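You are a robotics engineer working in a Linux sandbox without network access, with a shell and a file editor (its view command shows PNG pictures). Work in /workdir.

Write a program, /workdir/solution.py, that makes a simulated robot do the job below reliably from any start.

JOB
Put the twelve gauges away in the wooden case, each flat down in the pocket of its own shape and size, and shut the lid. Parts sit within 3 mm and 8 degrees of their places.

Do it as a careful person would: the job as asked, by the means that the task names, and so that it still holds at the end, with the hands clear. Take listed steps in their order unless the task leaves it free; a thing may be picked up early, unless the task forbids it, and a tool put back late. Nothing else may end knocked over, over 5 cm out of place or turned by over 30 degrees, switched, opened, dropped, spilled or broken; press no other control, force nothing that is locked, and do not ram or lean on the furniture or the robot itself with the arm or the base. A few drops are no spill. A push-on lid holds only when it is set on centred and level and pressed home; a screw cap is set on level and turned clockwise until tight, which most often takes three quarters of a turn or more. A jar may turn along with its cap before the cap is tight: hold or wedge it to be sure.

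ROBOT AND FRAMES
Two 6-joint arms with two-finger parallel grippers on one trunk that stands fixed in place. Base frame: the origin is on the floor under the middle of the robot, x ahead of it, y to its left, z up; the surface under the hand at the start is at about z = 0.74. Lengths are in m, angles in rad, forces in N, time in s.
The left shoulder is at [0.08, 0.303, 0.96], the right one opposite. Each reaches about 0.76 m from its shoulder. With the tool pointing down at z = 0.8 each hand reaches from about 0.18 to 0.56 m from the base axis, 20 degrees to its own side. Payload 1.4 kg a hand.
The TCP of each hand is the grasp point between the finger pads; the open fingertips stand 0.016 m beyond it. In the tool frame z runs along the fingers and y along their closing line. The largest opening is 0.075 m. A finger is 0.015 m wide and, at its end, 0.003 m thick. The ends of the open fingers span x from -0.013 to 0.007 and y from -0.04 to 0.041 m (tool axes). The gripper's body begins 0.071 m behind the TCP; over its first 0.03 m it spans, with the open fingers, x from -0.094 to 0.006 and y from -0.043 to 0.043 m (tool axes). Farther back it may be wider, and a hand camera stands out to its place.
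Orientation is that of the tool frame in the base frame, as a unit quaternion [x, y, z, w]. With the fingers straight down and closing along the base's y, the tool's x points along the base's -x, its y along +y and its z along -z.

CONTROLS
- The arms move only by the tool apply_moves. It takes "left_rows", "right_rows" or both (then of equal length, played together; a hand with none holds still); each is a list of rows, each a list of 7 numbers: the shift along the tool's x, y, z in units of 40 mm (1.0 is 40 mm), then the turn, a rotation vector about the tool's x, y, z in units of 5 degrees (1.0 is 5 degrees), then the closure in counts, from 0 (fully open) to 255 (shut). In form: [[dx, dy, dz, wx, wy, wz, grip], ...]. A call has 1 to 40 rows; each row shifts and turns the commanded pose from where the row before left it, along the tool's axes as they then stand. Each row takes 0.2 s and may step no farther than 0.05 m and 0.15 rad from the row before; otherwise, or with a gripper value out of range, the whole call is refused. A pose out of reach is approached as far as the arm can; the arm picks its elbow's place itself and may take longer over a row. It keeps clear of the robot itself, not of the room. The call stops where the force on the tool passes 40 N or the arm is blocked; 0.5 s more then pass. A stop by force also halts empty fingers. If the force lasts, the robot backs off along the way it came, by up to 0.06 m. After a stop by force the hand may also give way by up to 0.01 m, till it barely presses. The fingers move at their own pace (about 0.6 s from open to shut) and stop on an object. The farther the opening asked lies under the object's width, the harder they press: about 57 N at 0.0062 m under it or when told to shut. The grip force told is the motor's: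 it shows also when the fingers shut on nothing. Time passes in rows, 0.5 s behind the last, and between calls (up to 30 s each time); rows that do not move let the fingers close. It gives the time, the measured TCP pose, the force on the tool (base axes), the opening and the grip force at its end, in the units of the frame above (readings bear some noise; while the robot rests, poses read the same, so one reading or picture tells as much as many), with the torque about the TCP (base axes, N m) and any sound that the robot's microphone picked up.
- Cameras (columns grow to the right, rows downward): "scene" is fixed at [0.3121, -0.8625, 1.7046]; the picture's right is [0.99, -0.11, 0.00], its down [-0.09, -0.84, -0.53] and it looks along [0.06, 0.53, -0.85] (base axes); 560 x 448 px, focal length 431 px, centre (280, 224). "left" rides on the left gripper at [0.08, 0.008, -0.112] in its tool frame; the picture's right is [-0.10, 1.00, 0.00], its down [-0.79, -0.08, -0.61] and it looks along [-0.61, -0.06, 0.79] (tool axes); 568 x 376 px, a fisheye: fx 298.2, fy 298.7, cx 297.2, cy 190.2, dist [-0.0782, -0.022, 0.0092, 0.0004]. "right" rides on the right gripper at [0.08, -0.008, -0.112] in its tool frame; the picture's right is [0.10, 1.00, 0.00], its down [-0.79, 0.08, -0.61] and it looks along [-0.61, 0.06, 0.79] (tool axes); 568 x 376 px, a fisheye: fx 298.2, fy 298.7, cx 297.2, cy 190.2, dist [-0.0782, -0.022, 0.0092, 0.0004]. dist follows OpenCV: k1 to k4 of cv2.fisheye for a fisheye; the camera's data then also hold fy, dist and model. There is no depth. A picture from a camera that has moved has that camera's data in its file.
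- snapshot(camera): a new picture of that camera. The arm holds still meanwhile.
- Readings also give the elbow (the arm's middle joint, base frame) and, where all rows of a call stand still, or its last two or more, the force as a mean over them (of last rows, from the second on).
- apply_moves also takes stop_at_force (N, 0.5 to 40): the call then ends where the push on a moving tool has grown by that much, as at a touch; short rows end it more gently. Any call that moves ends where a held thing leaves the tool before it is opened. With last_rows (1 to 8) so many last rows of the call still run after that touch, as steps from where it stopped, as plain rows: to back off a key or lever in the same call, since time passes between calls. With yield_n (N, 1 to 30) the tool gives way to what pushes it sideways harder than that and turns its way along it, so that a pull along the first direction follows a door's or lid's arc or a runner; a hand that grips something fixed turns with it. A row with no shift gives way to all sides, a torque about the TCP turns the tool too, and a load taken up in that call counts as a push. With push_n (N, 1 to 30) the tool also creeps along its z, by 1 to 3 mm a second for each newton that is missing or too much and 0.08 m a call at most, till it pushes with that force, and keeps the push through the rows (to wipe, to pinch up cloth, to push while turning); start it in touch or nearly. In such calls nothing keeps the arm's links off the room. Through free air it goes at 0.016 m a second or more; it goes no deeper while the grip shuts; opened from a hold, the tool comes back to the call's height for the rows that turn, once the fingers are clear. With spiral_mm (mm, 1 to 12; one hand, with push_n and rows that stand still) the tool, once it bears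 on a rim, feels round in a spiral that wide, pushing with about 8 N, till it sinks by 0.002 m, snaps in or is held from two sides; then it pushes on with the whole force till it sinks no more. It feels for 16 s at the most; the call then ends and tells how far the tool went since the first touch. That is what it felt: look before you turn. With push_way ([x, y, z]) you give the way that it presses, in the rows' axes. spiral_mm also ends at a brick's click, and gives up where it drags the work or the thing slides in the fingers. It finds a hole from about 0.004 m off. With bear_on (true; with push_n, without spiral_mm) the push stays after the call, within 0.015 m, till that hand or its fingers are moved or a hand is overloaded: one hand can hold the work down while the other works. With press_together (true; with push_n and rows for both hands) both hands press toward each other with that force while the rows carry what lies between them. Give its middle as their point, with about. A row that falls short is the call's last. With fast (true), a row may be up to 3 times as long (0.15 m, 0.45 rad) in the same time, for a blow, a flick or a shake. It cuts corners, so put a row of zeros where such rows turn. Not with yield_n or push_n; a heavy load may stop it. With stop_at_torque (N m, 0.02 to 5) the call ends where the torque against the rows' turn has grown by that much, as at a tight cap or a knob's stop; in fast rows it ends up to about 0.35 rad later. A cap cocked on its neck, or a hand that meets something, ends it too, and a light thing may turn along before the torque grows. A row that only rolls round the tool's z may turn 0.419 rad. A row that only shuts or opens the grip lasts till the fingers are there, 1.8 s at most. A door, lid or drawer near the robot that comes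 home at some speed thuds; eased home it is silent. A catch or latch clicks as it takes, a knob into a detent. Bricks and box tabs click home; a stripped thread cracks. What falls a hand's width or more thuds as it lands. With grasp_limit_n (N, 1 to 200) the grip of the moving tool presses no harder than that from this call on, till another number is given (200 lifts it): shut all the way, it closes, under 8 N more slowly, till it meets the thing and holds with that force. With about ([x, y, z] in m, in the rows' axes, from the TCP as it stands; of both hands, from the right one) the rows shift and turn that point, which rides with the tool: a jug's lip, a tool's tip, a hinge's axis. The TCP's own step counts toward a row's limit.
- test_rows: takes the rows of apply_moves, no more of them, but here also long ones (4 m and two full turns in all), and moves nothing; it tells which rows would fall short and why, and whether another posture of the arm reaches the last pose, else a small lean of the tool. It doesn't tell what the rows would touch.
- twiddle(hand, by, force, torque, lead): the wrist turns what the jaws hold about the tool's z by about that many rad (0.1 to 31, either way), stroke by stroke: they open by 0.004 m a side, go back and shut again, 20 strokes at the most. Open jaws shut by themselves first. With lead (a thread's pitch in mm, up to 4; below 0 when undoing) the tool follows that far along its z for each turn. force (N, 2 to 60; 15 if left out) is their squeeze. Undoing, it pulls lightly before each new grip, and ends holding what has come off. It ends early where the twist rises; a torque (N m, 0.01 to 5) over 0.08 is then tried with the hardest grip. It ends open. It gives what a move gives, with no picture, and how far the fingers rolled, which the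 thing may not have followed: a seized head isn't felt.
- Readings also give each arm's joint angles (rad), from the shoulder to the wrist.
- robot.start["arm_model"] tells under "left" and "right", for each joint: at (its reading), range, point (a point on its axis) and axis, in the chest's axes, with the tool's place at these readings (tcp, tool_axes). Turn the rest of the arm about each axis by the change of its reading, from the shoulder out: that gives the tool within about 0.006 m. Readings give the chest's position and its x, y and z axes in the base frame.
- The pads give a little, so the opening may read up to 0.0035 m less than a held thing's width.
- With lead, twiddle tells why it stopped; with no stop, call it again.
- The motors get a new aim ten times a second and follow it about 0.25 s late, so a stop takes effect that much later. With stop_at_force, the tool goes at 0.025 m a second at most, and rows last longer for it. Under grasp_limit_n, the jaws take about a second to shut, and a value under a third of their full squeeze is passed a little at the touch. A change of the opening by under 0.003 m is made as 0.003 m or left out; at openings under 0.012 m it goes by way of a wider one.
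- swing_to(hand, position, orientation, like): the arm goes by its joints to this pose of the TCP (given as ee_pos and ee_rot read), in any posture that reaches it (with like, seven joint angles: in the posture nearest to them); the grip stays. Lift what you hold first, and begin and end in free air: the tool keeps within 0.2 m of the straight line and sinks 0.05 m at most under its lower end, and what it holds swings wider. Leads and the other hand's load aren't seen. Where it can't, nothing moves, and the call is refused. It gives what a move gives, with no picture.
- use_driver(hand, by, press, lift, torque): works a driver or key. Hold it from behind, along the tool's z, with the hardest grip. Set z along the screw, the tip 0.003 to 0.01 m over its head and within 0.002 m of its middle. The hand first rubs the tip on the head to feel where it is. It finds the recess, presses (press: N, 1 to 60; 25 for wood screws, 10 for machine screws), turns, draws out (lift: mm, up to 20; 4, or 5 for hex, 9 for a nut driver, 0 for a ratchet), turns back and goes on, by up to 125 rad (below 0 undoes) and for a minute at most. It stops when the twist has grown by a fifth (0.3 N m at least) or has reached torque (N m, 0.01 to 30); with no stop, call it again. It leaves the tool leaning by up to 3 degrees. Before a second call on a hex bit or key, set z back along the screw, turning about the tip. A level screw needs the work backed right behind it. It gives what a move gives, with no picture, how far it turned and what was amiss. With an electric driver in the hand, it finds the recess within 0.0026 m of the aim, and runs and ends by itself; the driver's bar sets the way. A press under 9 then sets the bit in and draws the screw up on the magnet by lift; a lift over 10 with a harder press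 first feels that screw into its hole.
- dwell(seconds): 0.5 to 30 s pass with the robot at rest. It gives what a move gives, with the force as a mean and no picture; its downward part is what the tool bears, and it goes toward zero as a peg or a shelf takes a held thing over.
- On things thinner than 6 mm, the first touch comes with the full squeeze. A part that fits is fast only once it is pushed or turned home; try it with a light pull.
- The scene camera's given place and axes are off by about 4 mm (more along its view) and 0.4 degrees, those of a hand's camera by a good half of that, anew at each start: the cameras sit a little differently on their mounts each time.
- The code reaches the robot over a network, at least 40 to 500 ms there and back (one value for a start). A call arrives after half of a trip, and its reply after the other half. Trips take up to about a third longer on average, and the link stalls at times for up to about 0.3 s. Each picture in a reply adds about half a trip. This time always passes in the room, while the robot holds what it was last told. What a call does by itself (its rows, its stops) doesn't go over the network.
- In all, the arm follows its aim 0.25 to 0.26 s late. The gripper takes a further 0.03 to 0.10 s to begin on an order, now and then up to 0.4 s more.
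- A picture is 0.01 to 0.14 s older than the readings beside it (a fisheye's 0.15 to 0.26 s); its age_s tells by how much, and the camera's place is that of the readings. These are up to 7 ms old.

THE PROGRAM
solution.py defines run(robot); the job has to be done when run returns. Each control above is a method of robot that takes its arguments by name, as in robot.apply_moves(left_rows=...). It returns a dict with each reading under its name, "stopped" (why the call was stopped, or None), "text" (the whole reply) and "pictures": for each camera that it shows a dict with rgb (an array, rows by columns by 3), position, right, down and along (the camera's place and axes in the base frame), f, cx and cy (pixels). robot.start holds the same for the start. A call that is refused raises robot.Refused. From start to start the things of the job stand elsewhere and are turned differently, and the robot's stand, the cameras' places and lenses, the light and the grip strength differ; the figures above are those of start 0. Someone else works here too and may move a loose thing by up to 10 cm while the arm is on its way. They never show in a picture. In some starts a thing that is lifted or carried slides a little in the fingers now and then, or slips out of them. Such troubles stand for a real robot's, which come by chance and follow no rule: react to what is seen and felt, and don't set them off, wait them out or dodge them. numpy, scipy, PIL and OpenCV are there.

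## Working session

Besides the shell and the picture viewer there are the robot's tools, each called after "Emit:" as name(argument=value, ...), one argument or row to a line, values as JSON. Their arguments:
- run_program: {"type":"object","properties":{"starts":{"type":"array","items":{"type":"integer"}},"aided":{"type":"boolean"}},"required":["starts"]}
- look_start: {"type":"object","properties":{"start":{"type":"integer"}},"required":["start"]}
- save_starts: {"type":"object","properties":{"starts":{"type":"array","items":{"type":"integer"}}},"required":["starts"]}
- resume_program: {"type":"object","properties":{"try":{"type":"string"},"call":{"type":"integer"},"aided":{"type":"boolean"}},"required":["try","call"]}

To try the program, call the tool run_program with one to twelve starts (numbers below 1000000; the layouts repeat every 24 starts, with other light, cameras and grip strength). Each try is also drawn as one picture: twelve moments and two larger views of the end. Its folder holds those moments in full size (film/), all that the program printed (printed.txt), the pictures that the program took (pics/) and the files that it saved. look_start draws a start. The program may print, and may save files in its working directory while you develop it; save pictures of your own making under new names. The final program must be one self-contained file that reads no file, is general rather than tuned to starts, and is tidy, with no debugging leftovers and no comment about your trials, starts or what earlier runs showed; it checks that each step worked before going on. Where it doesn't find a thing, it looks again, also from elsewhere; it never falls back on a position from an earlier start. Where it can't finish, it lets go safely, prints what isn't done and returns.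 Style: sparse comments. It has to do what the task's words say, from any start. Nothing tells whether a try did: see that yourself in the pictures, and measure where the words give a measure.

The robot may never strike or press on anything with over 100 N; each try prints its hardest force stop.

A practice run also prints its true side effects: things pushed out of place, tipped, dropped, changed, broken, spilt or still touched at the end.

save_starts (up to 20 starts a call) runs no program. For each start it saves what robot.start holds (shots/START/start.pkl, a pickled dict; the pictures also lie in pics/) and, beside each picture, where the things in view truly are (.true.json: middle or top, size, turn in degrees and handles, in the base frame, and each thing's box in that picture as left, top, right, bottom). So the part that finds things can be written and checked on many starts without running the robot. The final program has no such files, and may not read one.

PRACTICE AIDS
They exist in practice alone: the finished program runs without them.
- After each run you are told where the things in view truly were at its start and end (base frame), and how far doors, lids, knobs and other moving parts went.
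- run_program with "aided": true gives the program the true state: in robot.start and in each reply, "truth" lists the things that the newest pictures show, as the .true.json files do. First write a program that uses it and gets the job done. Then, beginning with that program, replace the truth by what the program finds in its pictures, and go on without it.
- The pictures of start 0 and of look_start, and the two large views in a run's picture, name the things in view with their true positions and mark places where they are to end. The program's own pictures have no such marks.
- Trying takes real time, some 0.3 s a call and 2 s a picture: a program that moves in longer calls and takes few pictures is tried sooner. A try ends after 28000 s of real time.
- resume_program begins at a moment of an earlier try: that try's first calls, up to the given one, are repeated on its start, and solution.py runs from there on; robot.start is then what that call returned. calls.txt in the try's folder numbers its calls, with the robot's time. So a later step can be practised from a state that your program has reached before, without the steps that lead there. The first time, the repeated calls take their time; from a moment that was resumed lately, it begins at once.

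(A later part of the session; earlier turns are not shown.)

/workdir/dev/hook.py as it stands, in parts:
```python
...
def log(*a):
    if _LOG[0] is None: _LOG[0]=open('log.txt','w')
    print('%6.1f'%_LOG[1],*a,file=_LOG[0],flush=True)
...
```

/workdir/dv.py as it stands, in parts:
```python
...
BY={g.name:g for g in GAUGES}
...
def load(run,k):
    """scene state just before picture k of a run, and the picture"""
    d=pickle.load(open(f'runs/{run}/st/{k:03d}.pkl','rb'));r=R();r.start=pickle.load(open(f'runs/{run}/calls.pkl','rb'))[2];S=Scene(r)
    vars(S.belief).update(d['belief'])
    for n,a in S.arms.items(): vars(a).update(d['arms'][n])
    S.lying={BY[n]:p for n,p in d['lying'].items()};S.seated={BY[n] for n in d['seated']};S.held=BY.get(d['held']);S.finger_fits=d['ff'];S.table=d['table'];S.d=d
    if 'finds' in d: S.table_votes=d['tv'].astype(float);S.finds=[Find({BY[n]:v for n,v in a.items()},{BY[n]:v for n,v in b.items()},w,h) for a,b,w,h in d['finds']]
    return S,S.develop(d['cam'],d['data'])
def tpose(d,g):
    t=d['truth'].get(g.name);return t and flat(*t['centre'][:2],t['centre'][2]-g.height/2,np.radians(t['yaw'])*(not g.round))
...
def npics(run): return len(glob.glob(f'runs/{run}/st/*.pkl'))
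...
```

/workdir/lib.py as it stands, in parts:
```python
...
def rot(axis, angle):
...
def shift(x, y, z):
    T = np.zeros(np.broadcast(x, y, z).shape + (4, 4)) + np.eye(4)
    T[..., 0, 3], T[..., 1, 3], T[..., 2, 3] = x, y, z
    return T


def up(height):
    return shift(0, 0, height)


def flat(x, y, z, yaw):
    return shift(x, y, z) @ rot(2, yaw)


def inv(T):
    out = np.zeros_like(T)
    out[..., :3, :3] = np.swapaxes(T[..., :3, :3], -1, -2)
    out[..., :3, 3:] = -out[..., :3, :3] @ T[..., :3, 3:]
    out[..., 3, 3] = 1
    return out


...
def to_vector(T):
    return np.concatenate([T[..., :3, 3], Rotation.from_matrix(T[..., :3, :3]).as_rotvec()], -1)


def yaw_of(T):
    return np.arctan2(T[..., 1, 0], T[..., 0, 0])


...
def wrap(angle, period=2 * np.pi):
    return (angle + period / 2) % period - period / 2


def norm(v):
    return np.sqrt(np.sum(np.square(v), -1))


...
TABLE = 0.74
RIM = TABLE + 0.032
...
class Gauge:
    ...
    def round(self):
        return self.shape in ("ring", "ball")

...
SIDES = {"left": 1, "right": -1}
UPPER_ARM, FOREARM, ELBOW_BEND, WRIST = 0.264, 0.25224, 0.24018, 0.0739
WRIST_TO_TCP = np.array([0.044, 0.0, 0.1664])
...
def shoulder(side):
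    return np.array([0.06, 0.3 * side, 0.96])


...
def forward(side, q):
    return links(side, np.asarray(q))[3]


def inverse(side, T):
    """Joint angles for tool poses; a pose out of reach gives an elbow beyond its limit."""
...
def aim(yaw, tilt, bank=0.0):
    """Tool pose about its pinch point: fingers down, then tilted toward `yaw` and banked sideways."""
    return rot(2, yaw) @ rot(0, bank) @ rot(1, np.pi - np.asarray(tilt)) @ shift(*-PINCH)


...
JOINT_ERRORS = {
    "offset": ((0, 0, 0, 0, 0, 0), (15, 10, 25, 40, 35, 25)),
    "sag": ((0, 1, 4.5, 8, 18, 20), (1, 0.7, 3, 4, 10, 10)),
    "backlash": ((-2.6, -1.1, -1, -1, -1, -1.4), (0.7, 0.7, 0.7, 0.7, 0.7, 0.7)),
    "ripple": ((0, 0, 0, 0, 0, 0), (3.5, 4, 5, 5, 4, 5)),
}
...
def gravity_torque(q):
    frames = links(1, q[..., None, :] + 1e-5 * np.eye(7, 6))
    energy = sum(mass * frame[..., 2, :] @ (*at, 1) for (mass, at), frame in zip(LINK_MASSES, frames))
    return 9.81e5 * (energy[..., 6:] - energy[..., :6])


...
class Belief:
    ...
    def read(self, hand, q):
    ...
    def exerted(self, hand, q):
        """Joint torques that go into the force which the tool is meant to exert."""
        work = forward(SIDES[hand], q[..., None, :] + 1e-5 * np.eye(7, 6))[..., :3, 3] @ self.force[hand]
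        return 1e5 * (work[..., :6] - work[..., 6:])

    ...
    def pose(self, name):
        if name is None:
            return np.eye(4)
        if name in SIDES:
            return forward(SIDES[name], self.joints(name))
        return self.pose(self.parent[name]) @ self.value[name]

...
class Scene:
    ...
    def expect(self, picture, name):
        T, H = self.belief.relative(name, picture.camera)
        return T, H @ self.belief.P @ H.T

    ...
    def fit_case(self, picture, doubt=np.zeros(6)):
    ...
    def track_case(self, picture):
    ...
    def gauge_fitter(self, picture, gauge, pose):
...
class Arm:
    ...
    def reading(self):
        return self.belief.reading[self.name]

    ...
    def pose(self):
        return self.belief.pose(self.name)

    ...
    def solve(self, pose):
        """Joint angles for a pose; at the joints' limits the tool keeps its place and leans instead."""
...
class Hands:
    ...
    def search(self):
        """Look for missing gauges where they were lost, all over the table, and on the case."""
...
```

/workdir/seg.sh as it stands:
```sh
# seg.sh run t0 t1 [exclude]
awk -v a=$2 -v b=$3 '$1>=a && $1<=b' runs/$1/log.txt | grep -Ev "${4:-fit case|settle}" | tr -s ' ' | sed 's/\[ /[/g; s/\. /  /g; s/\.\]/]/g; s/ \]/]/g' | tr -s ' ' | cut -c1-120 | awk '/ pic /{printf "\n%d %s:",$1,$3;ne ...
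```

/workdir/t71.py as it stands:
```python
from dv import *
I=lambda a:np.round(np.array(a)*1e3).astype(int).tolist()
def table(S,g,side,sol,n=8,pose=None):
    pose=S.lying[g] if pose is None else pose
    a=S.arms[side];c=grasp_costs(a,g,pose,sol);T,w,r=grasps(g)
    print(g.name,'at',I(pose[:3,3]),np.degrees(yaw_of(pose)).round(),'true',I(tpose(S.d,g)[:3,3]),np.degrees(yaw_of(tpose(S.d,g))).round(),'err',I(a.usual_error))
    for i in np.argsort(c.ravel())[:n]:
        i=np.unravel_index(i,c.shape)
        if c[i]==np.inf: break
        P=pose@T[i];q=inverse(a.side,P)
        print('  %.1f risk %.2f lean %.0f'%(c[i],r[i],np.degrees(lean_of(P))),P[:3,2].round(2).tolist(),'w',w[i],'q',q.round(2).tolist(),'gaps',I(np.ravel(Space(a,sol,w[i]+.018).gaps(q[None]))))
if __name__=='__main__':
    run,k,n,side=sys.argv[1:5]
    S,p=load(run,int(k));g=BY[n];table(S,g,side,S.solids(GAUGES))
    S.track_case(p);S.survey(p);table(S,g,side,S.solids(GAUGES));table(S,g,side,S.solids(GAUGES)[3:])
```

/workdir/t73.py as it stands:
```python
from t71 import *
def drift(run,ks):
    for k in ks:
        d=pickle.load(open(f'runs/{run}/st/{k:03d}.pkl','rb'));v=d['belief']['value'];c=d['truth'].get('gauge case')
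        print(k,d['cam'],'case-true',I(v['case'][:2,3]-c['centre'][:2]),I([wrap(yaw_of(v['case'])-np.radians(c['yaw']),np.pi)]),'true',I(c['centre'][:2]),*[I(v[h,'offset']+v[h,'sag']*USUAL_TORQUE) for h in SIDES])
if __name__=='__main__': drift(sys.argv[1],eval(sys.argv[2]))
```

View /workdir/v/m.png

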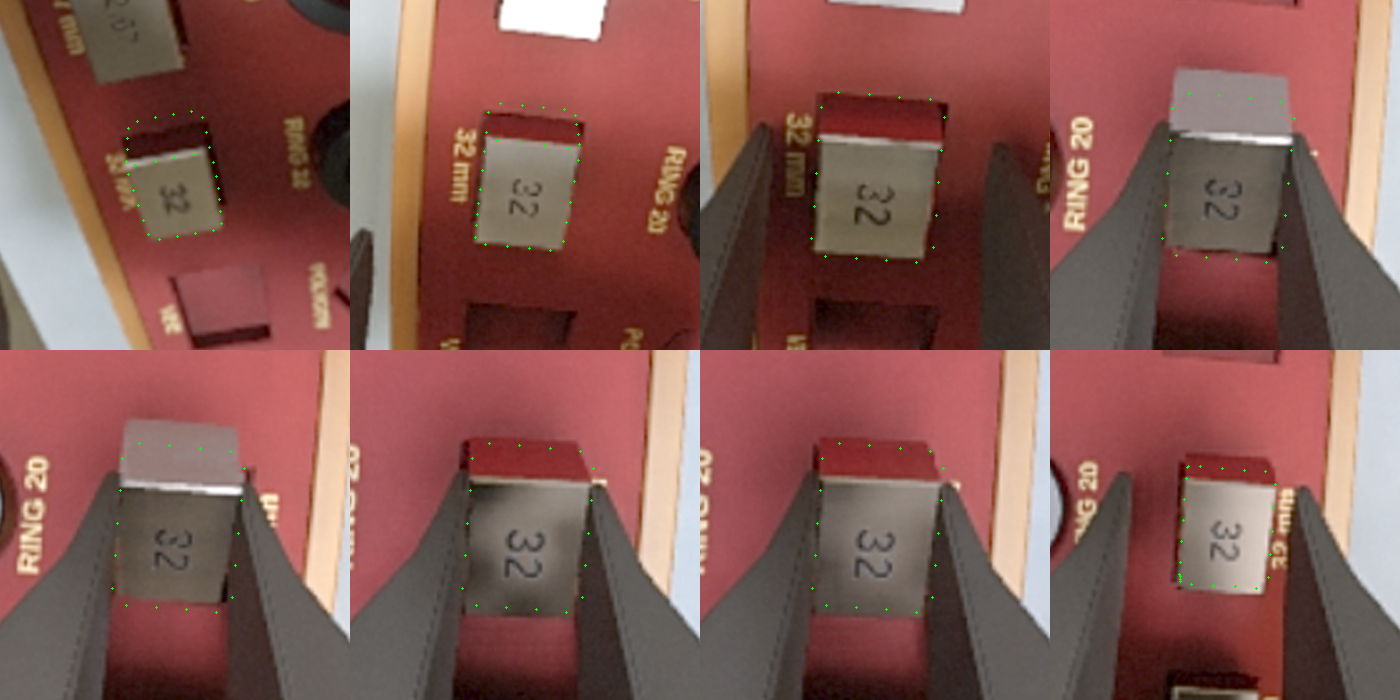

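```bash
cd /workdir && ./seg.sh 023_start167 18 233 '  seek|settle|ends|pushed' | cut -c1-200; python3 t73.py 023_start167 '[4,6,10,12,16,18,22,24,26,28,30,34,38,42,46,50,54,60,70,90,120,150]'
```

```text
18 5: fit right 26/26 [0 0 -0 -0.4 -1 0.3] fit case 329/355 [-16 2 1.5 -13.7 15.1 -6.5] == prepare [-0.7 -20 0 ] cpu 15 mem 132/2270 extra 0 == lid right [112 0] 0.05 [0 -223.5 14 ]
35 6: fit lid 88/135 [-0.3 -4.3 3.9 -10.4 -0.2 2.9]
43 7: miss [8.6 -1.4 3.6 4.1 25.1 -5.8]
49 8: miss [9.5 -0.6 1.2 6.1 28.5 -5.1]
57 9: fit lid 49/109 [1.7 -10.7 3.4 22.7 2.7 2.4] miss [4 -5 -11.4 12.5 35.5 -0.6]
63 10: fit case 436/478 [-0.5 0.2 0.3 0.3 0.9 -2.1] fit lid 113/157 [-0.1 0.1 0 -1.3 -1.4 -0.7]
67 11: fit lid 85/113 [-1.2 5 5.4 14.2 -1.3 0.5] TROUBLE something holds the hand up @prepare>clear_the_way>swing>stroke>close_in == prepare [-0.9 -19.9 -1.2] cpu 29 mem 134/2466 extra 0 == lid left [
91 12: fit left 26/26 [-0 0 0 -0.1 0.3 0.2] fit lid 51/127 [-6.7 -6.4 4.4 -11.6 -13.7 1.3]
99 13: miss [5.4 0.5 -0.2 -8.3 8.1 6.7]
105 14: miss [-6.5 -0.2 -1.5 4.1 -10.2 -7.7]
112 15: miss [3.8 0.7 -0.9 -1.4 7.6 5.9]
119 16: miss [2.6 -1.3 0.8 0.6 2.2 1.4]
127 17: fit case 395/420 [-0 0 0.2 0.3 0.2 0.4] fit lid 130/173 [-0.2 -0 0.1 -7.5 -2 -0.8]
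130 18: fit lid 89/119 [2.9 12.4 0.4 -33.7 8.7 6.2] TROUBLE the grip has missed the lid @prepare>clear_the_way>swing>stroke == prepare [-0.8 -20 -0.8] cpu 45 mem 134/2360 extra 0 == lid right [112 0] 
153 19: fit lid 90/131 [-1.2 -0 0.6 3.2 -2.1 0.4]
170 20: fit lid 79/121 [-2.8 -7.2 6.9 16.7 -6.9 -1.9] miss [-0.7 1.1 1.7 -2.2 8.3 -2.5] short 0.11758028368220433 0.0498 TEXT right hand out of reach, approached as far as the arm can: row 4 (row 4: t
200 21: fit case 255/268 [0 -0 0.1 0.1 0.2 -0.8] fit lid 98/144 [-0.2 0.1 -0.1 7.5 0.3 1.2]
202 22: fit lid 58/72 [-1.4 -0.2 -3 -15.5 4 0.1] == medium gauge block right tilt 54 cost 19.9 [500 -500] cpu 55 mem 134/2366 extra 0
216 23: fit gauge 26/32 [11.1 2.4 -6.4 0.8 5.7 -82.9]
223 24: fit gauge 26/32 [12.2 1 -3.6 -0.1 7.2 8.5] miss [10.1 6.6 9.6 -15.3 73.8 2.8]
229 25: fit gauge 29/32 [2.4 0.7 -0.5 1.3 4.1 3.7] miss [8.6 3.9 8.3 -12.2 81.8 -0.1] TROUBLE something holds the hand up @prepare>clear_the_way>transfer>pick>take>close_in == prepare [-0.1 0 -200.5] 
4 scene case-true [6, 1] [15] true [455, -88] [30, 46, -26, 39, 16, 10] [29, -34, 40, -82, 11, 17]
6 right case-true [11, 2] [17] true [455, -88] [37, 55, -35, 37, 14, 14] [13, -23, 24, -86, 2, -7]
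10 scene case-true [12, 4] [17] true [455, -88] [43, 56, -38, 38, 13, 19] [18, -13, 19, -82, 2, -4]
12 left case-true [12, 4] [16] true [455, -88] [43, 57, -38, 38, 13, 20] [17, -16, 19, -80, 2, -4]
16 left case-true [12, 3] [17] true [455, -88] [34, 60, -37, 39, 13, 10] [15, -17, 20, -79, 1, -6]
18 left case-true [12, 3] [18] true [455, -88] [34, 60, -37, 39, 13, 10] [15, -17, 20, -79, 1, -6]
22 right case-true [13, 4] [17] true [455, -88] [37, 54, -40, 41, 11, 14] [16, -14, 15, -76, 2, -5]
24 right case-true [13, 4] [17] true [455, -88] [37, 54, -40, 41, 11, 14] [16, -17, 18, -77, 3, -5]
26 right case-true [17, 6] [35] true [451, -90] [37, 54, -40, 41, 11, 14] [16, -17, 18, -77, 4, -5]
28 scene case-true [17, 6] [33] true [451, -90] [37, 54, -40, 41, 11, 14] [17, -15, 15, -75, 5, -6]
30 left case-true [12, 4] [6] true [451, -90] [37, 54, -40, 41, 11, 14] [17, -16, 15, -76, 4, -6]
34 left case-true [8, 6] [18] true [468, -80] [43, 53, -61, 79, 8, 14] [23, -24, 27, -78, 4, -4]
38 right case-true [8, 6] [19] true [468, -80] [44, 54, -63, 79, 9, 15] [24, -24, 26, -77, 4, -3]
42 scene case-true [8, 7] [20] true [468, -80] [44, 54, -63, 79, 8, 15] [24, -24, 25, -76, 4, -3]
46 right case-true [9, 7] [18] true [468, -80] [45, 54, -63, 79, 8, 15] [24, -24, 25, -76, 5, -3]
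50 right case-true [9, 7] [18] true [468, -80] [45, 55, -63, 79, 8, 15] [24, -24, 25, -76, 5, -3]
54 right case-true [19, 10] [71] true [458, -83] [45, 54, -63, 79, 8, 15] [24, -24, 25, -76, 5, -3]
60 right case-true [19, 10] [70] true [458, -83] [45, 55, -64, 79, 8, 15] [25, -23, 24, -76, 5, -3]
70 scene case-true [9, 7] [12] true [458, -83] [48, 53, -61, 79, 9, 16] [26, -24, 25, -77, 6, -2]
90 right case-true [6, 11] [23] true [458, -83] [47, 38, -45, 79, 10, 6] [33, -30, 36, -85, 6, -5]
120 left case-true [7, 14] [29] true [458, -83] [53, 30, -36, 76, 14, 8] [37, -28, 38, -92, 4, -8]
150 left case-true [7, 14] [31] true [458, -83] [56, 29, -34, 74, 15, 10] [39, -27, 36, -92, 4, -8]
```

```bash
cd /workdir; ls runs | sed 's/_start.*//' | sort | uniq -c | tr '\n' ' '; ls -d runs/*/st | wc -l; df -h . | tail -1
```

```text
      1 003       1 004       6 005       2 006       2 007       3 008       1 009       1 010       4 011       2 012       1 013       6 014       8 015      10 016      12 017      12 018      12 019      12 020      12 022      12 023       1 mock_00       1 mock_01       1 mock_02       1 mock_03       1 mock_04       1 mock_05       1 mock_06       1 mock_07       1 mock_08       1 mock_09       1 mock_10       1 mock_11       1 mock_12       1 mock_13       1 mock_14       1 mock_15       1 mock_16       1 mock_17       1 mock_18       1 mock_19       1 mock_20       1 mock_21       1 mock_22       1 mock_23 58
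/dev/vda        252G   13G   69G  16% /
```

```bash
cd /workdir && cat > t76.py <<'EOF'
"""collect calibration observations"""
from dv import *
import lib,re;lib.log=lambda *a:0
def collect(run):
    L=open(f'runs/{run}/log.txt').read().split('\n');info={};g=None;k=0
    for l in L:
        m=re.search(r' pic (\d+) (\w+)',l)
        if m: k=int(m[1]);info[k]=dict(cam=m[2],g=g,tags=set());continue
        m=re.search(r'== (.*) (left|right) tilt',l)
        if m: g=m[1]
        if k:
            for t in ('fit gauge','fit lid','fit case',' miss '):
                if t in l: info[k]['tags'].add(t)
    out=[];fing=[]
    for k,i in info.items():
        if i['cam']=='scene' or k<4 or not i['tags']: continue
        S,p=load(run,k);d=S.d;h=i['cam'];b=S.belief;c=d['truth']['gauge case']
        base=dict(k=k,h=h,q=b.reading[h].copy(),head=b.heading[h].copy(),tau=gravity_torque(b.reading[h])-b.exerted(h,b.reading[h]),case=(*c['centre'][:2],c['yaw']),held=S.held is not None,lag=norm((S.arms[h].pose-S.arms[h].aimed)[:3,3]),mount=S.mounts[h],cam=b.value[h+' camera'].copy())
        def add(kind,T,f,**kw): out.append(dict(base,kind=kind,T=T,root=f.root,ev=f.evidence,share=f.share,n=f.matched,**kw))
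        if 'fit case' in i['tags']:
            T=S.expect(p,'case')[0];f=S.fit_case(p)
            if f.share>.7 and f.matched>100: add('case',T,f)
            S.track_case(p)
        if 'fit gauge' in i['tags'] and ' miss ' in i['tags'] and not S.held:
            g=BY[i['g']];T,pr=S.expect(p,'gauge');tp=tpose(d,g)
            f=S.gauge_fitter(p,g,b.pose('gauge'))(pr+np.diag([1e-5]*3+[0]*3),(7,5,3,2,1.5))
            if f.share>.75 and abs(tp[2,3]-TABLE)<.001: add('gauge',T,f,true=tp,g=g.name)
    pickle.dump(out,open(f'v/cal_{run}.pkl','wb'));return run,len(out),sum(o['kind']=='gauge' for o in out)
import multiprocessing as mp
with mp.get_context('fork').Pool(2,maxtasksperchild=1) as P:
    for l in P.imap(collect,sys.argv[1:]): print(l,flush=True)
EOF
time python3 t76.py 023_start119 023_start143 023_start191 023_start135 023_start158 023_start166 022_start122 022_start123 022_start124 022_start125 022_start91 023_start165
```

```text
('023_start119', 79, 18)
('023_start143', 62, 18)
('023_start191', 73, 26)
('023_start135', 70, 16)
('023_start158', 91, 20)
('023_start166', 100, 27)
('022_start122', 95, 24)
('022_start123', 76, 18)
('022_start124', 105, 24)
('022_start125', 69, 19)
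('022_start91', 64, 24)
('023_start165', 80, 19)
real	1m47.522s
user	3m7.974s
sys	0m8.688s
```

```bash
cd /workdir && cat > t77.py <<'EOF'
"""linearised calibration problem per run: rows whitened; Jacobians wrt joints, link frames, camera, case"""
from dv import *
def chain(side,q,e):
    E=from_vector(e.reshape(7,6)) if e.any() else np.tile(np.eye(4),(7,1,1))
    return (shift(*shoulder(side))@E[0]@rot(2,q[0])@shift(.02,0,0)@E[1]@rot(1,q[1])@up(UPPER_ARM)@E[2]@rot(1,q[2]-ELBOW_BEND)@up(FOREARM)@E[3]@rot(1,q[3]+ELBOW_BEND)@up(WRIST)@E[4]@rot(0,q[4])@E[5]@rot(2,q[5])@shift(*WRIST_TO_TCP)@E[6])
_fv=from_vector
def from_vector(v): return np.array([_fv(x) for x in v]) if np.ndim(v)>1 else _fv(v)
def lin(run):
    O=[o for o in pickle.load(open(f'v/cal_{run}.pkl','rb')) if o['lag']<.004]
    d=pickle.load(open(f'runs/{run}/st/{npics(run):03d}.pkl','rb'))['belief']['value'];out=[]
    for o in O:
        h=o['h'];s=SIDES[h];e0=d[h,'offset']+d[h,'sag']*o['tau']+d[h,'backlash']*o['head'];q=o['q']+e0;C=d[h+' camera']
        W=flat(*o['case'][:2],RIM,np.radians(o['case'][2])) if o['kind']=='case' else o['true']
        if o['kind']=='gauge':
            g=BY[o['g']];t=yaw_of(forward(s,q)@C@o['T'])-yaw_of(W);W=W@rot(2,t if g.round else t-wrap(t,2*np.pi/g.turns))
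        f=lambda x:to_vector(inv(o['T'])@inv(chain(s,q+x[:6],x[6:48])@C@_fv(x[48:54]))@W@_fv(x[54:60]))
        r=f(np.zeros(60));J=np.array([(f(1e-6*v)-r)/1e-6 for v in np.eye(60)]).T
        sl=np.diag(np.square([.0003]*3+[.001]*3))
        if o['kind']=='gauge':
            si=inv(o['T'])[:3,3];sl=np.diag(np.square([.0005]*3+[.025,.025,.015]));sl[:3,:3]+=.02**2*np.outer(si,si)
        Wt=np.linalg.inv(np.linalg.cholesky(np.eye(6)+o['root']@sl@o['root'].T));A=Wt@o['root']
        y=Wt@o['ev']-A@r+A@J[:,:6]@e0+A@J[:,48:54]@to_vector(inv(o['mount'])@C)
        out.append(dict(o,A=A,J=J,y=y))
    return out
if __name__=='__main__':
    pickle.dump({f[6:-4]:lin(f[6:-4]) for f in sorted(glob.glob('v/cal_*.pkl'))},open('v/lin.pkl','wb'))
EOF
time python3 t77.py; cat > t78.py <<'EOF'
import os;os.environ['OPENBLAS_NUM_THREADS']='2'
import pickle,numpy as np,scipy.linalg as sl
from lib import JOINT_ERRORS as JE
np.set_printoptions(linewidth=200,suppress=True,precision=1)
D=pickle.load(open('v/lin.pkl','rb'));P={}
for run,O in D.items():
    n=len(O);G=np.vstack([o['A']@o['J'] for o in O]);rep=lambda f:np.repeat(np.array([f(o) for o in O]),6,0)
    q,tau,head=rep(lambda o:o['q']),rep(lambda o:o['tau']),rep(lambda o:o['head']);h=rep(lambda o:o['h']=='left')
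    cs=rep(lambda o:o['case']).astype(float);isc=rep(lambda o:o['kind']=='case')
    y=np.concatenate([o['y'] for o in O])-(G[:,:6]*(tau*JE['sag'][0]+head*JE['backlash'][0])).sum(1)/1e3
    same=(np.abs(cs[:,None]-cs)<[.0015,.0015,.5]).all(2)&isc[:,None]&isc
    Gc=G[:,54:]*[.0004,.0004,.0002,0,0,.005]
    P[run]=dict(G=G,q=q,tau=tau,head=head,hh=h[:,None]==h,h=h,y=y,K0=np.eye(6*n)+same*(Gc@Gc.T),k=rep(lambda o:o['k']))
def lin(p,F): return p['hh']*(F@F.T)
def kern(p,ripple=JE['ripple'][1],ell=.4):
    G=p['G'];J=G[:,:6]/1e3;K=p['K0']+lin(p,np.c_[J*JE['offset'][1],J*p['tau']*JE['sag'][1],J*p['head']*JE['backlash'][1],G[:,48:54]*[.0014,.0014,.0028,.004,.004,.004]])
    for j in range(6):
        d=np.abs(p['q'][:,j,None]-p['q'][:,j]);K+=lin(p,J[:,j:j+1]*ripple[j])*np.exp(-d/ell-np.minimum(5*d,.03))
    return K
def nll(p,K):
    L=sl.cholesky(K,lower=True);z=sl.solve_triangular(L,p['y'],lower=True);return .5*z@z+np.log(np.diag(L)).sum()
if __name__=='__main__':
    KS={r:kern(p) for r,p in P.items()};B=np.array([nll(P[r],KS[r]) for r in P]);print(list(P));print('chi2/n',np.array([P[r]['y']@np.linalg.solve(KS[r],P[r]['y'])/len(KS[r]) for r in P]))
    def test(name,f):
        g=B-[nll(P[r],KS[r]+lin(P[r],f(P[r]))) for r in P];print('%-12s %6.1f'%(name,g.sum()),g)
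    for l in range(7):
        test('frame%d pos'%l,lambda p:p['G'][:,6+6*l:9+6*l]*.002)
        test('frame%d rot'%l,lambda p:p['G'][:,9+6*l:12+6*l]*.006)
    for j in range(6): test('scale%d'%j,lambda p:(p['G'][:,:6]*(p['q']-[0,.7,1.3,.9,0,0]))[:,j:j+1]*.015)
EOF
time python3 t78.py
```

```text
['022_start122', '022_start123', '022_start124', '022_start125', '022_start91', '023_start119', '023_start135', '023_start143', '023_start158', '023_start165', '023_start166', '023_start191']
chi2/n [1.6 2.7 0.4 1.5 1.9 4.1 0.5 4.5 0.9 1.5 2.  4. ]
frame0 pos   2273.6 [146.2 367.8  22.6 130.4 117.9 316.4  22.5 354.1  14.8 135.1 250.6 395.2]
frame0 rot    636.1 [ 72.9  68.4   9.9  12.9  17.   72.8  23.6  34.1  84.4  29.3 162.1  48.7]
frame1 pos    999.5 [ 26.3  73.7  22.4  60.7  43.1 179.2   0.9 165.3  -0.1  87.3 135.5 205.2]
frame1 rot     74.6 [14.7  6.8  0.6  0.8  0.6 25.7 -0.7 14.3  0.6  1.2  3.6  6.4]
frame2 pos    796.0 [ 26.3  22.9  16.   58.1  32.1 155.2   0.3 126.9  -0.5  64.6 105.3 188.6]
frame2 rot    155.1 [23.4  8.6 -0.3 30.3 -0.9 20.4 -1.9  6.5 -2.4  7.7 47.2 16.5]
frame3 pos    708.9 [ 12.7  47.7  11.7  54.   33.4 128.6   0.  130.2   0.7  69.6 100.7 119.4]
frame3 rot     91.8 [12.6 26.9 -3.1  9.1 -1.5 15.1 -0.5  9.6 -3.   4.3  5.  17.2]
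frame4 pos    729.9 [ 27.2  59.2  12.5  48.3  20.6 128.   -0.2 111.5   1.7  66.8 133.4 120.7]
frame4 rot    221.5 [ 8.1 15.8  6.4 16.5  8.2 37.9 -0.2 35.9  1.  26.4 28.1 37.2]
frame5 pos    741.6 [ 24.5  52.4  17.7  28.5  23.5 135.4  -2.1 116.    4.5  65.1 150.  126.2]
frame5 rot    102.0 [ 4.  16.5  1.   2.3  2.8 21.5 -0.4 18.4 -0.2 19.2  5.9 11. ]
frame6 pos     -1.5 [ 0.3 -0.1 -1.2 -0.2  1.8  1.6 -1.  -1.  -1.3  0.1 -1.5  0.9]
frame6 rot     -9.2 [-1.1 -2.2 -2.  -2.1  1.6  3.5 -1.  -1.2 -1.9 -0.2 -1.6 -1. ]
scale0        377.2 [19.  89.  -2.8 -1.6 46.4 68.7  7.4 88.7  5.5  3.6 -0.7 53.8]
scale1         16.9 [ 1.9  3.8 -0.3  0.6  0.3  2.3 -0.6 11.  -1.2 -1.6  2.4 -1.5]
scale2        123.9 [-2.1  6.3 -1.4  9.5  0.4 31.8 -0.8 34.6 -2.4  9.5 10.2 28.1]
scale3        -10.7 [-0.3 -0.4 -1.9 -1.2 -0.1 -1.1 -0.7 -1.1 -1.  -0.7 -1.  -1.1]
scale4         -5.8 [-1.7 -0.8 -1.8  0.2 -0.5 -1.1 -0.   0.  -1.   1.1 -0.1  0. ]
scale5        -13.8 [-3.  -2.6 -3.9 -2.9 -1.5  2.7 -1.5  7.1 -3.4 -1.1 -2.3 -1.3]
real	0m16.237s
user	0m16.038s
sys	0m0.103s

real	0m2.673s
user	0m4.339s
sys	0m0.111s
```

```bash
cd /workdir && cat > t79.py <<'EOF'
from t78 import *
base=lambda p,s=[.005]*3+[.008,.008,0]:p['G'][:,6:12]*s
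KS={r:kern(p)+lin(p,base(p)) for r,p in P.items()};B=np.array([nll(P[r],KS[r]) for r in P]);print('chi2/n',np.array([P[r]['y']@np.linalg.solve(KS[r],P[r]['y'])/len(KS[r]) for r in P]).round(2).tolist())
def test(name,f):
    g=B-[nll(P[r],KS[r]+lin(P[r],f(P[r]))) for r in P];print('%-12s %6.1f'%(name,g.sum()),g)
for r,p in P.items():
    a=np.linalg.solve(KS[r],p['y'])
    for h in (1,0):
        m=p['h']==h;s=np.array([.005]*3+[.008,.008,0]);o=np.array(JE['offset'][1])/1e3;sg=np.array(JE['sag'][1])/1e3
        print(r,'RL'[h],1e3*s**2*(p['G'][m,6:12].T@a[m]),1e3*o**2*(p['G'][m,:6].T@a[m]),JE['sag'][0]+1e3*sg**2*((p['G'][m,:6]*p['tau'][m]).T@a[m]))
for l in range(1,7):
    test('frame%d pos'%l,lambda p:p['G'][:,6+6*l:9+6*l]*.001)
    test('frame%d rot'%l,lambda p:p['G'][:,9+6*l:12+6*l]*.003)
for j in range(6): test('scale%d'%j,lambda p:(p['G'][:,:6]*(p['q']-[0,.7,1.3,.9,0,0]))[:,j:j+1]*.01)
EOF
time python3 t79.py
```

```text
chi2/n [0.31, 0.32, 0.23, 0.32, 0.42, 0.45, 0.25, 0.46, 0.27, 0.3, 0.26, 0.56]
022_start122 L [  9.5  -0.   -4.2   3.2 -12.1   0. ] [ 6.7  1.9 -4.9 47.3 28.9 43.4] [ 0.   0.7  0.2  6.1 16.2 20.1]
022_start122 R [ 1.2 -4.5 -2.3 -3.9 -7.9 -0. ] [ -7.5 -11.    7.4  -4.  -38.5  31. ] [ 0.   0.9 -0.2  7.7  9.6 19.4]
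022_start123 L [  5.1   1.2  -2.6  -0.8 -10.3  -0. ] [-0.1 -2.5 -5.2 22.4  4.8 22.8] [ 0.   0.8  1.7  7.3  8.8 19.8]
022_start123 R [ 16.1   1.5  -5.9   1.  -10.8   0. ] [12.8  2.4 -8.5 75.8 47.  48.5] [ 0.   0.5  2.2  6.1  6.9 20.4]
022_start124 L [ -3.    1.   -2.6   1.5 -12.9   0. ] [ 9.8  0.6 -4.2 -5.9 26.3  4.9] [ 0.   0.9  0.1  4.6 12.9 20. ]
022_start124 R [-3.1  0.8 -1.1 -2.3 -5.3 -0. ] [ -0.1  -9.9  11.8 -17.2  -8.2 -36.4] [ 0.   0.7 -0.7  5.6 10.1 20.1]
022_start125 L [-10.9  -9.   -1.8  -5.8 -10.9  -0. ] [ -2.1  -0.1  -6.3 -26.7 -42.2  70.6] [ 0.   0.9 -0.8  8.2  8.9 20.2]
022_start125 R [ 2.8 -2.6 -2.1 -3.8 -7.  -0. ] [ -3.1  -6.3   1.    3.3 -14.3  27.5] [ 0.   0.5  1.3  6.9 16.4 20. ]
022_start91 L [10.   4.  -0.8  1.1  1.4  0. ] [22.7  3.3 -3.3 18.  44.1 37.5] [ 0.   1.2  3.9  8.  18.4 20. ]
022_start91 R [10.6  1.1  0.5 -0.2 -7.8 -0. ] [-12.    3.3  -4.7  35.7 -15.4  26.6] [ 0.   0.5  2.4  7.6 16.8 19.6]
023_start119 L [ 13.3   0.6  -4.1   0.3 -12.6   0. ] [ 13.6   8.6 -10.   63.7  23.8   9. ] [ 0.   1.   0.3  7.3  9.8 19.7]
023_start119 R [-21.    1.4   1.5  -9.7 -17.4  -0. ] [ -3.3  -2.    1.2 -94.   -4.4  -2.9] [ 0.   0.9  1.8  8.7 15.  20.1]
023_start135 L [-1.5 -0.   3.5 -0.  -4.5 -0. ] [ -0.1  -6.7 -16.9   8.4  -2.    0.2] [ 0.   0.5  3.1  8.1 18.  20. ]
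023_start135 R [ 3.  -1.1  0.6  0.  -9.1  0. ] [  2.9   1.6   4.4   0.8   5.7 -16.5] [ 0.   0.6  0.4  8.   9.1 19.8]
023_start143 L [ 11.7   1.5  -3.4   1.6 -13.4   0. ] [ 11.5   6.6 -13.6  64.2  21.5   7.7] [ 0.   0.8  1.4  8.6 13.5 19.9]
023_start143 R [-21.3   1.2   1.8  -8.5 -16.7  -0. ] [ -1.5  -3.4   5.8 -91.7  -3.2  -5.2] [ 0.   0.9  0.9  8.2 12.5 20. ]
023_start158 L [-6.  -1.2 -0.6  2.6 -8.3  0. ] [  1.3  -2.1  -2.7 -28.6   2.3  18.3] [ 0.   0.9  0.6  8.2 17.6 20. ]
023_start158 R [  1.    1.   -0.7   0.1 -19.6   0. ] [10.1  4.7  3.1 -3.2 28.8  4.6] [ 0.   0.9  0.5  9.6  8.7 18.7]
023_start165 L [ -6.   -0.7   0.4   1.  -19.3  -0. ] [ -1.6   4.7   3.2 -33.7  -7.  -12.5] [ 0.   0.7  1.2  6.4 16.1 19.9]
023_start165 R [ 11.9  -1.2  -3.5  -0.5 -11.2   0. ] [  0.1   2.1 -11.8  60.   -2.3  -2.5] [ 0.   0.8  0.6  7.7 11.1 20.1]
023_start166 L [  1.4   1.7  -3.1   3.  -12.1   0. ] [ 1.7  0.5 -8.2  6.4  6.8 -0. ] [ 0.   0.8  1.4  6.9  7.8 19.8]
023_start166 R [ -9.6   4.5  -1.1   2.5 -19.9   0. ] [ 15.4  11.7  -4.4 -31.8  58.3   7.1] [ 0.   0.8  0.1  9.9  7.  19.9]
023_start191 L [13.7  0.8 -2.2  2.3 -9.4  0. ] [11.8  5.7 -3.9 54.7 21.5  7.3] [ 0.   0.7  1.   7.7 10.5 19.9]
023_start191 R [-23.1   0.7   0.8  -7.1 -17.9  -0. ] [ -2.7   6.6  -2.8 -87.   -1.7   1.2] [ 0.   0.5  0.5  9.8 10.6 19.9]
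frame1 pos      4.2 [ 0.  -0.7 -0.   0.   0.3  0.4  0.1  0.8 -1.1  0.2  2.   2.1]
frame1 rot     -4.9 [-0.6 -0.9 -0.5 -0.5 -0.2 -0.  -0.3 -0.2 -0.6 -0.5 -0.2 -0.4]
frame2 pos      6.7 [-0.1 -0.  -0.5 -0.3  1.1  0.2  0.   0.9 -1.6 -0.   0.8  6.3]
frame2 rot    -15.1 [-2.6 -2.1 -2.3 -0.9 -0.5 -1.  -1.4 -0.1 -1.4 -1.9 -0.6 -0.4]
frame3 pos      1.0 [-0.3 -1.  -1.  -0.2  0.2  0.2 -0.1  0.8 -1.1 -0.4  1.9  1.8]
frame3 rot    -12.7 [-1.3 -1.4 -1.  -1.3 -0.8 -0.5 -0.9 -0.6 -1.4 -1.1 -1.5 -1. ]
frame4 pos     -4.6 [-0.7 -1.1 -1.2  0.2 -0.1 -0.4  0.2  0.  -1.2 -0.7  0.4 -0. ]
frame4 rot      0.7 [-0.2 -0.4  0.8 -0.4  0.   0.2 -0.1 -0.1  0.7  0.3 -0.3  0.1]
frame5 pos     -7.0 [-1.2 -1.1  0.1 -0.5 -0.1 -0.9 -0.1 -0.4 -0.8 -0.7 -0.5 -0.7]
frame5 rot     -2.1 [-0.5 -0.5 -0.2 -0.3 -0.1  0.   0.1 -0.1 -0.   0.1 -0.3 -0.2]
frame6 pos     -3.7 [ 0.  -0.5 -0.4 -0.2  0.1 -0.6 -0.3 -0.4 -0.5 -0.5 -0.7  0.1]
frame6 rot     -5.7 [-0.8 -0.7 -0.6 -0.7  0.6  0.  -0.3 -0.6 -0.6 -0.8 -0.6 -0.7]
scale0        -10.4 [-1.6 -2.1 -1.5 -1.5  0.3 -0.4 -0.6  2.  -2.  -1.5 -1.8  0.2]
scale1         -8.3 [-1.1 -1.2 -1.2 -0.6 -0.3 -0.7 -0.4 -0.2 -1.  -0.9 -1.   0.2]
scale2        -13.3 [-1.5 -1.3 -1.6 -1.2 -0.5 -1.  -0.8 -1.  -1.3 -1.7 -1.  -0.3]
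scale3         -9.1 [-1.1 -1.3 -0.9 -1.  -0.5 -0.8 -0.2 -0.6 -0.8 -0.9 -0.7 -0.2]
scale4         -9.1 [-1.  -1.  -1.2 -0.6 -0.3 -0.7 -0.4 -0.6 -1.1 -0.6 -1.1 -0.5]
scale5        -30.3 [-2.9 -3.  -3.2 -2.4 -1.6 -2.4 -1.6 -2.8 -2.9 -2.5 -2.9 -2.1]
real	0m2.363s
user	0m3.947s
sys	0m0.114s
```

```bash
cd /workdir && cat > t80.py <<'EOF'
from t78 import *
from lib import forward,inverse,shift,aim,gravity_torque
from scipy.optimize import minimize
RUNS=[r for r in P if r[-3:] not in ('143','191')]
def JV(out,z,tilt):
    q=inverse(1,shift(.06+out,.3,z)@aim(0,tilt));return (forward(1,q+1e-6*np.eye(6))-forward(1,q))[:,:3,3].T/1e-6
for p in P.values():
    p['d']=[np.abs(p['q'][:,j,None]-p['q'][:,j]) for j in range(6)];p['y0']=p['y']+(p['G'][:,:6]*(p['tau']*JE['sag'][0]+p['head']*JE['backlash'][0])).sum(1)/1e3
    p['R']=[lin(p,p['G'][:,j:j+1]/1e3) for j in range(6)]
def model(p,h):
    G=p['G']/1e3;J=G[:,:6];Jo=J-h['tie']*G[:,6:9]@JV(*h['ref'])
    F=np.c_[Jo,J*p['tau'],J*p['head'],G[:,6:12],G[:,48:54]];s=np.r_[h['offset'],h['sag'],h['back'],h['base'],1.4,1.4,2.8,4,4,4]
    K=p['K0']+lin(p,F*s)
    for j in range(6): K+=p['R'][j]*h['ripple'][j]**2*np.exp(-p['d'][j]/h['ell']-np.minimum(5*p['d'][j],.03))
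    return K,F
def total(h,show=False):
    A=np.eye(30)/np.r_[[1e-3]*6,1e-3,9,9,99,99,1e-3,[9]*6,99,99,99,99,400,1e-3,[1e-3]*6];b=np.zeros(30);c=0
    for r in RUNS:
        K,F=model(P[r],h);L=sl.cholesky(K,lower=True);Z=sl.solve_triangular(L,np.c_[F,P[r]['y0']],lower=True);A+=Z[:,:-1].T@Z[:,:-1];b+=Z[:,:-1].T@Z[:,-1];c+=.5*Z[:,-1]@Z[:,-1]+np.log(np.diag(L)).sum()
    m=np.linalg.solve(A,b)
    if show: print('means',m.reshape(5,6)[1:4].round(2).tolist())
    return c-.5*b@m
H=dict(tie=1,ref=(.3,.8,0),offset=np.array(JE['offset'][1],float),sag=np.array(JE['sag'][1],float),back=np.full(6,.7),base=np.array([2,2,2,4,5,0.]),ripple=np.array(JE['ripple'][1],float),ell=.4)
if __name__=='__main__':
    print('free',total(dict(H,tie=0,base=[10,4,2,4,5,0]),True));print('tied',total(H,True))
    for ref in ((.2,.8,0),(.4,.8,0),(.3,.95,0),(.3,.8,.3),(.3,.8,-.2)): print(ref,total(dict(H,ref=ref)))
    best=total(H)
    for sweep in range(2):
        for key in ('ripple','base','offset','sag'):
            for j in range(6):
                for f in (.7,1.4):
                    h=dict(H);h[key]=H[key].copy();h[key][j]*=f;v=total(h)
                    if v<best-.3: best,H=v,h;break
        for f in (.6,1.6):
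            h=dict(H,ell=H['ell']*f);v=total(h)
            if v<best-.3: best,H=v,h;break
        print(best,H)
    total(H,True)
EOF
time python3 t80.py; grep -n -E "forward\(|inverse\(|links\(|arm_balls\(|shoulder\(" src/*.py | cut -c1-175
```

```text
means [[0.0, 0.79, -0.05, 7.36, 7.2, -0.0], [-3.03, -1.37, -0.29, -0.49, -1.05, -0.69], [1.34, -0.04, -2.25, -0.56, -12.81, 0.0]]
free 3105.9807070260704
means [[0.0, 0.79, -0.11, 7.41, 7.13, -0.0], [-3.03, -1.35, -0.29, -0.49, -1.05, -0.69], [-0.7, 0.18, -2.54, -0.53, -12.82, 0.0]]
tied 3057.932825323931
(0.2, 0.8, 0) 3058.5460961205936
(0.4, 0.8, 0) 3060.21244121759
(0.3, 0.95, 0) 3058.2645853182757
(0.3, 0.8, 0.3) 3066.7266741531594
(0.3, 0.8, -0.2) 3063.3173778812843
2651.4591352449193 {'tie': 1, 'ref': (0.3, 0.8, 0), 'offset': array([10.5,  7. , 17.5, 40. , 35. , 25. ]), 'sag': array([ 1. ,  0.5,  2.1,  2.8,  7. , 10. ]), 'back': array([0.7, 0.7, 0.7, 0.7, 0.7, 0.7]), 'base': array([1.4, 1.4, 1.4, 2.8, 5. , 0. ]), 'ripple': array([2.4, 2.8, 3.5, 3.5, 2.8, 3.5]), 'ell': 0.6400000000000001}
2423.3061722110697 {'tie': 1, 'ref': (0.3, 0.8, 0), 'offset': array([ 7.3,  4.9, 12.2, 40. , 35. , 25. ]), 'sag': array([ 1. ,  0.3,  1.5,  2. ,  4.9, 10. ]), 'back': array([0.7, 0.7, 0.7, 0.7, 0.7, 0.7]), 'base': array([1. , 1. , 1. , 2.8, 5. , 0. ]), 'ripple': array([1.7, 2. , 2.4, 2.4, 2. , 2.4]), 'ell': 1.0240000000000002}
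means [[0.0, 0.83, -0.21, 7.78, 8.8, -0.0], [-2.99, -1.4, -0.28, -0.5, -1.06, -0.67], [-0.93, 0.15, -2.95, -0.76, -13.63, 0.0]]
src/b_kinematics.py:17:def shoulder(side):
src/b_kinematics.py:21:def links(side, q):
src/b_kinematics.py:23:    upper = flat(*shoulder(side), q[..., 0]) @ shift(0.02, 0, 0) @ rot(1, q[..., 1])
src/b_kinematics.py:30:def forward(side, q):
src/b_kinematics.py:31:    return links(side, np.asarray(q))[3]
src/b_kinematics.py:34:def inverse(side, T):
src/b_kinematics.py:36:    w = T[..., :3, 3] - T[..., :3, :3] @ WRIST_TO_TCP - shoulder(side)
src/b_kinematics.py:81:def arm_balls(side, q, opening, load=None):
src/b_kinematics.py:85:    centres = [carry(frame, group[:, :3]) for frame, group in zip(links(side, q), groups)]
src/b_kinematics.py:138:        self.other_arm = arm_balls(-arm.side, PARKED[-arm.side] if other_q is None else other_q, WIDE)
src/b_kinematics.py:142:        centres, radii = arm_balls(self.side, q, self.opening, self.load)
src/b_kinematics.py:148:        as_read = arm_balls(self.side, q - self.error, self.opening, self.load)[0]
src/c_belief.py:19:    frames = links(1, q[..., None, :] + 1e-5 * np.eye(7, 6))
src/c_belief.py:63:        work = forward(SIDES[hand], q[..., None, :] + 1e-5 * np.eye(7, 6))[..., :3, 3] @ self.force[hand]
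src/c_belief.py:79:            return forward(SIDES[name], self.joints(name))
src/c_belief.py:86:            nudged = forward(SIDES[name], self.joints(name) + 1e-6 * np.eye(6))
src/e_scene.py:41:            self.mounts[name] = inv(forward(arm.side, arm.reading)) @ camera_pose(pictures[name])
src/e_scene.py:92:                self.belief.read(name, inverse(arm.side, picture.pose @ inv(self.mounts[name])))
src/e_scene.py:97:                hulls += [at + size * BALL for at, size in zip(*arm_balls(arm.side, arm.q, arm.opening))]
src/f_arm.py:24:    reach = norm(forward(side, a)[..., :3, 3] - forward(side, b)[..., :3, 3])
src/f_arm.py:30:    poses = forward(side, ends)
src/f_arm.py:37:    return np.vstack([inverse(side, np.vstack(exits)), *lifted, mixed])
src/f_arm.py:43:    places, room = forward(side, ends)[:, :3, 3], np.minimum(space.headroom(ends), MARGIN)
src/f_arm.py:48:        away = np.maximum(norm(forward(side, q)[:, None, :3, 3] - places) - 0.02, 0)
src/f_arm.py:83:        self.wanted, self.command = self.reading, forward(self.side, self.reading)
src/f_arm.py:89:        self.belief.read(self.name, inverse(self.side, T))
src/f_arm.py:107:        return forward(self.side, self.q + self.wanted - self.reading)
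src/f_arm.py:127:        q = inverse(self.side, pose)
src/f_arm.py:130:        nearest = least_squares(lambda q: to_vector(inv(pose) @ forward(self.side, q)) * np.repeat([1000, 25], 3),
src/f_arm.py:138:        commands = np.vstack([inverse(self.side, self.command), np.clip(commands, *JOINT_STOPS)])
src/f_arm.py:139:        poses = forward(self.side, commands)
src/f_arm.py:143:        for pose in forward(self.side, between(np.r_[0, np.cumsum(counts)], commands, np.arange(counts.sum()) + 1)):
src/f_arm.py:156:            before = forward(self.side, self.reading)
src/f_arm.py:158:            log('    settle', norm((forward(self.side, self.reading) - before)[:3, 3]).round(4) * 1e3)
src/f_arm.py:159:            if norm((forward(self.side, self.reading) - before)[:3, 3]) < 0.0005:
src/f_arm.py:165:        self.command, s = forward(self.side, q), -self.side
src/f_arm.py:178:        poses = forward(self.side, dense)
src/f_arm.py:224:        self.send(inverse(self.side, self.command) + np.outer(np.arange(1, 8).clip(0, 5) / 5, step))
src/f_arm.py:238:                return self.send([inverse(self.side, self.command)] * 2)
src/g_handling.py:46:    q, earlier = inverse(arm.side, tools), inverse(arm.side, before)
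src/g_handling.py:122:        q = inverse(arm.side, flat(*shoulder(arm.side)[:2], 0, arm.side * swing) @ shift(out, 0, height)
src/g_handling.py:128:        for pose in forward(arm.side, RANDOM.permutation(q)[:90]):
src/g_handling.py:184:        cells &= (inset(scene.table, FLOOR) > 0.02) & (norm(np.abs(FLOOR) - shoulder(1)[:2]) < 0.74)
src/g_handling.py:202:        q = inverse(arm.side, shift(*ways.T) @ tool)
src/g_handling.py:226:        outward = (pose[:3, 3] - shoulder(np.sign(pose[1, 3]))) * [1, 1, 0]
src/i_job.py:105:        reach = norm(np.abs(points[:, :2]) - shoulder(1)[:2])
real	0m20.354s
user	0m38.380s
sys	0m0.926s
```

```bash
cd /workdir && sed -i 's/for sweep in range(2)/for sweep in range(7)/; s/^        print(best,H)$/    print(best,H)/' t80.py && python3 t80.py | tail -2
```

```text
2303.6982812742185 {'tie': 1, 'ref': (0.3, 0.8, 0), 'offset': array([ 7.3,  4.9,  6. , 40. , 35. , 25. ]), 'sag': array([ 1. ,  0.1,  0.5,  1.4,  2.4, 10. ]), 'back': array([0.7, 0.7, 0.7, 0.7, 0.7, 0.7]), 'base': array([0.5, 0.7, 1.4, 2.8, 3.5, 0. ]), 'ripple': array([1.7, 0.3, 1.2, 2.4, 1.9, 0.6]), 'ell': 1.6384000000000005}
means [[0.0, 0.86, -0.18, 7.88, 8.88, 0.0], [-2.98, -1.43, -0.31, -0.48, -1.04, -0.63], [-0.9, 0.09, -3.16, -0.63, -14.1, 0.0]]
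```

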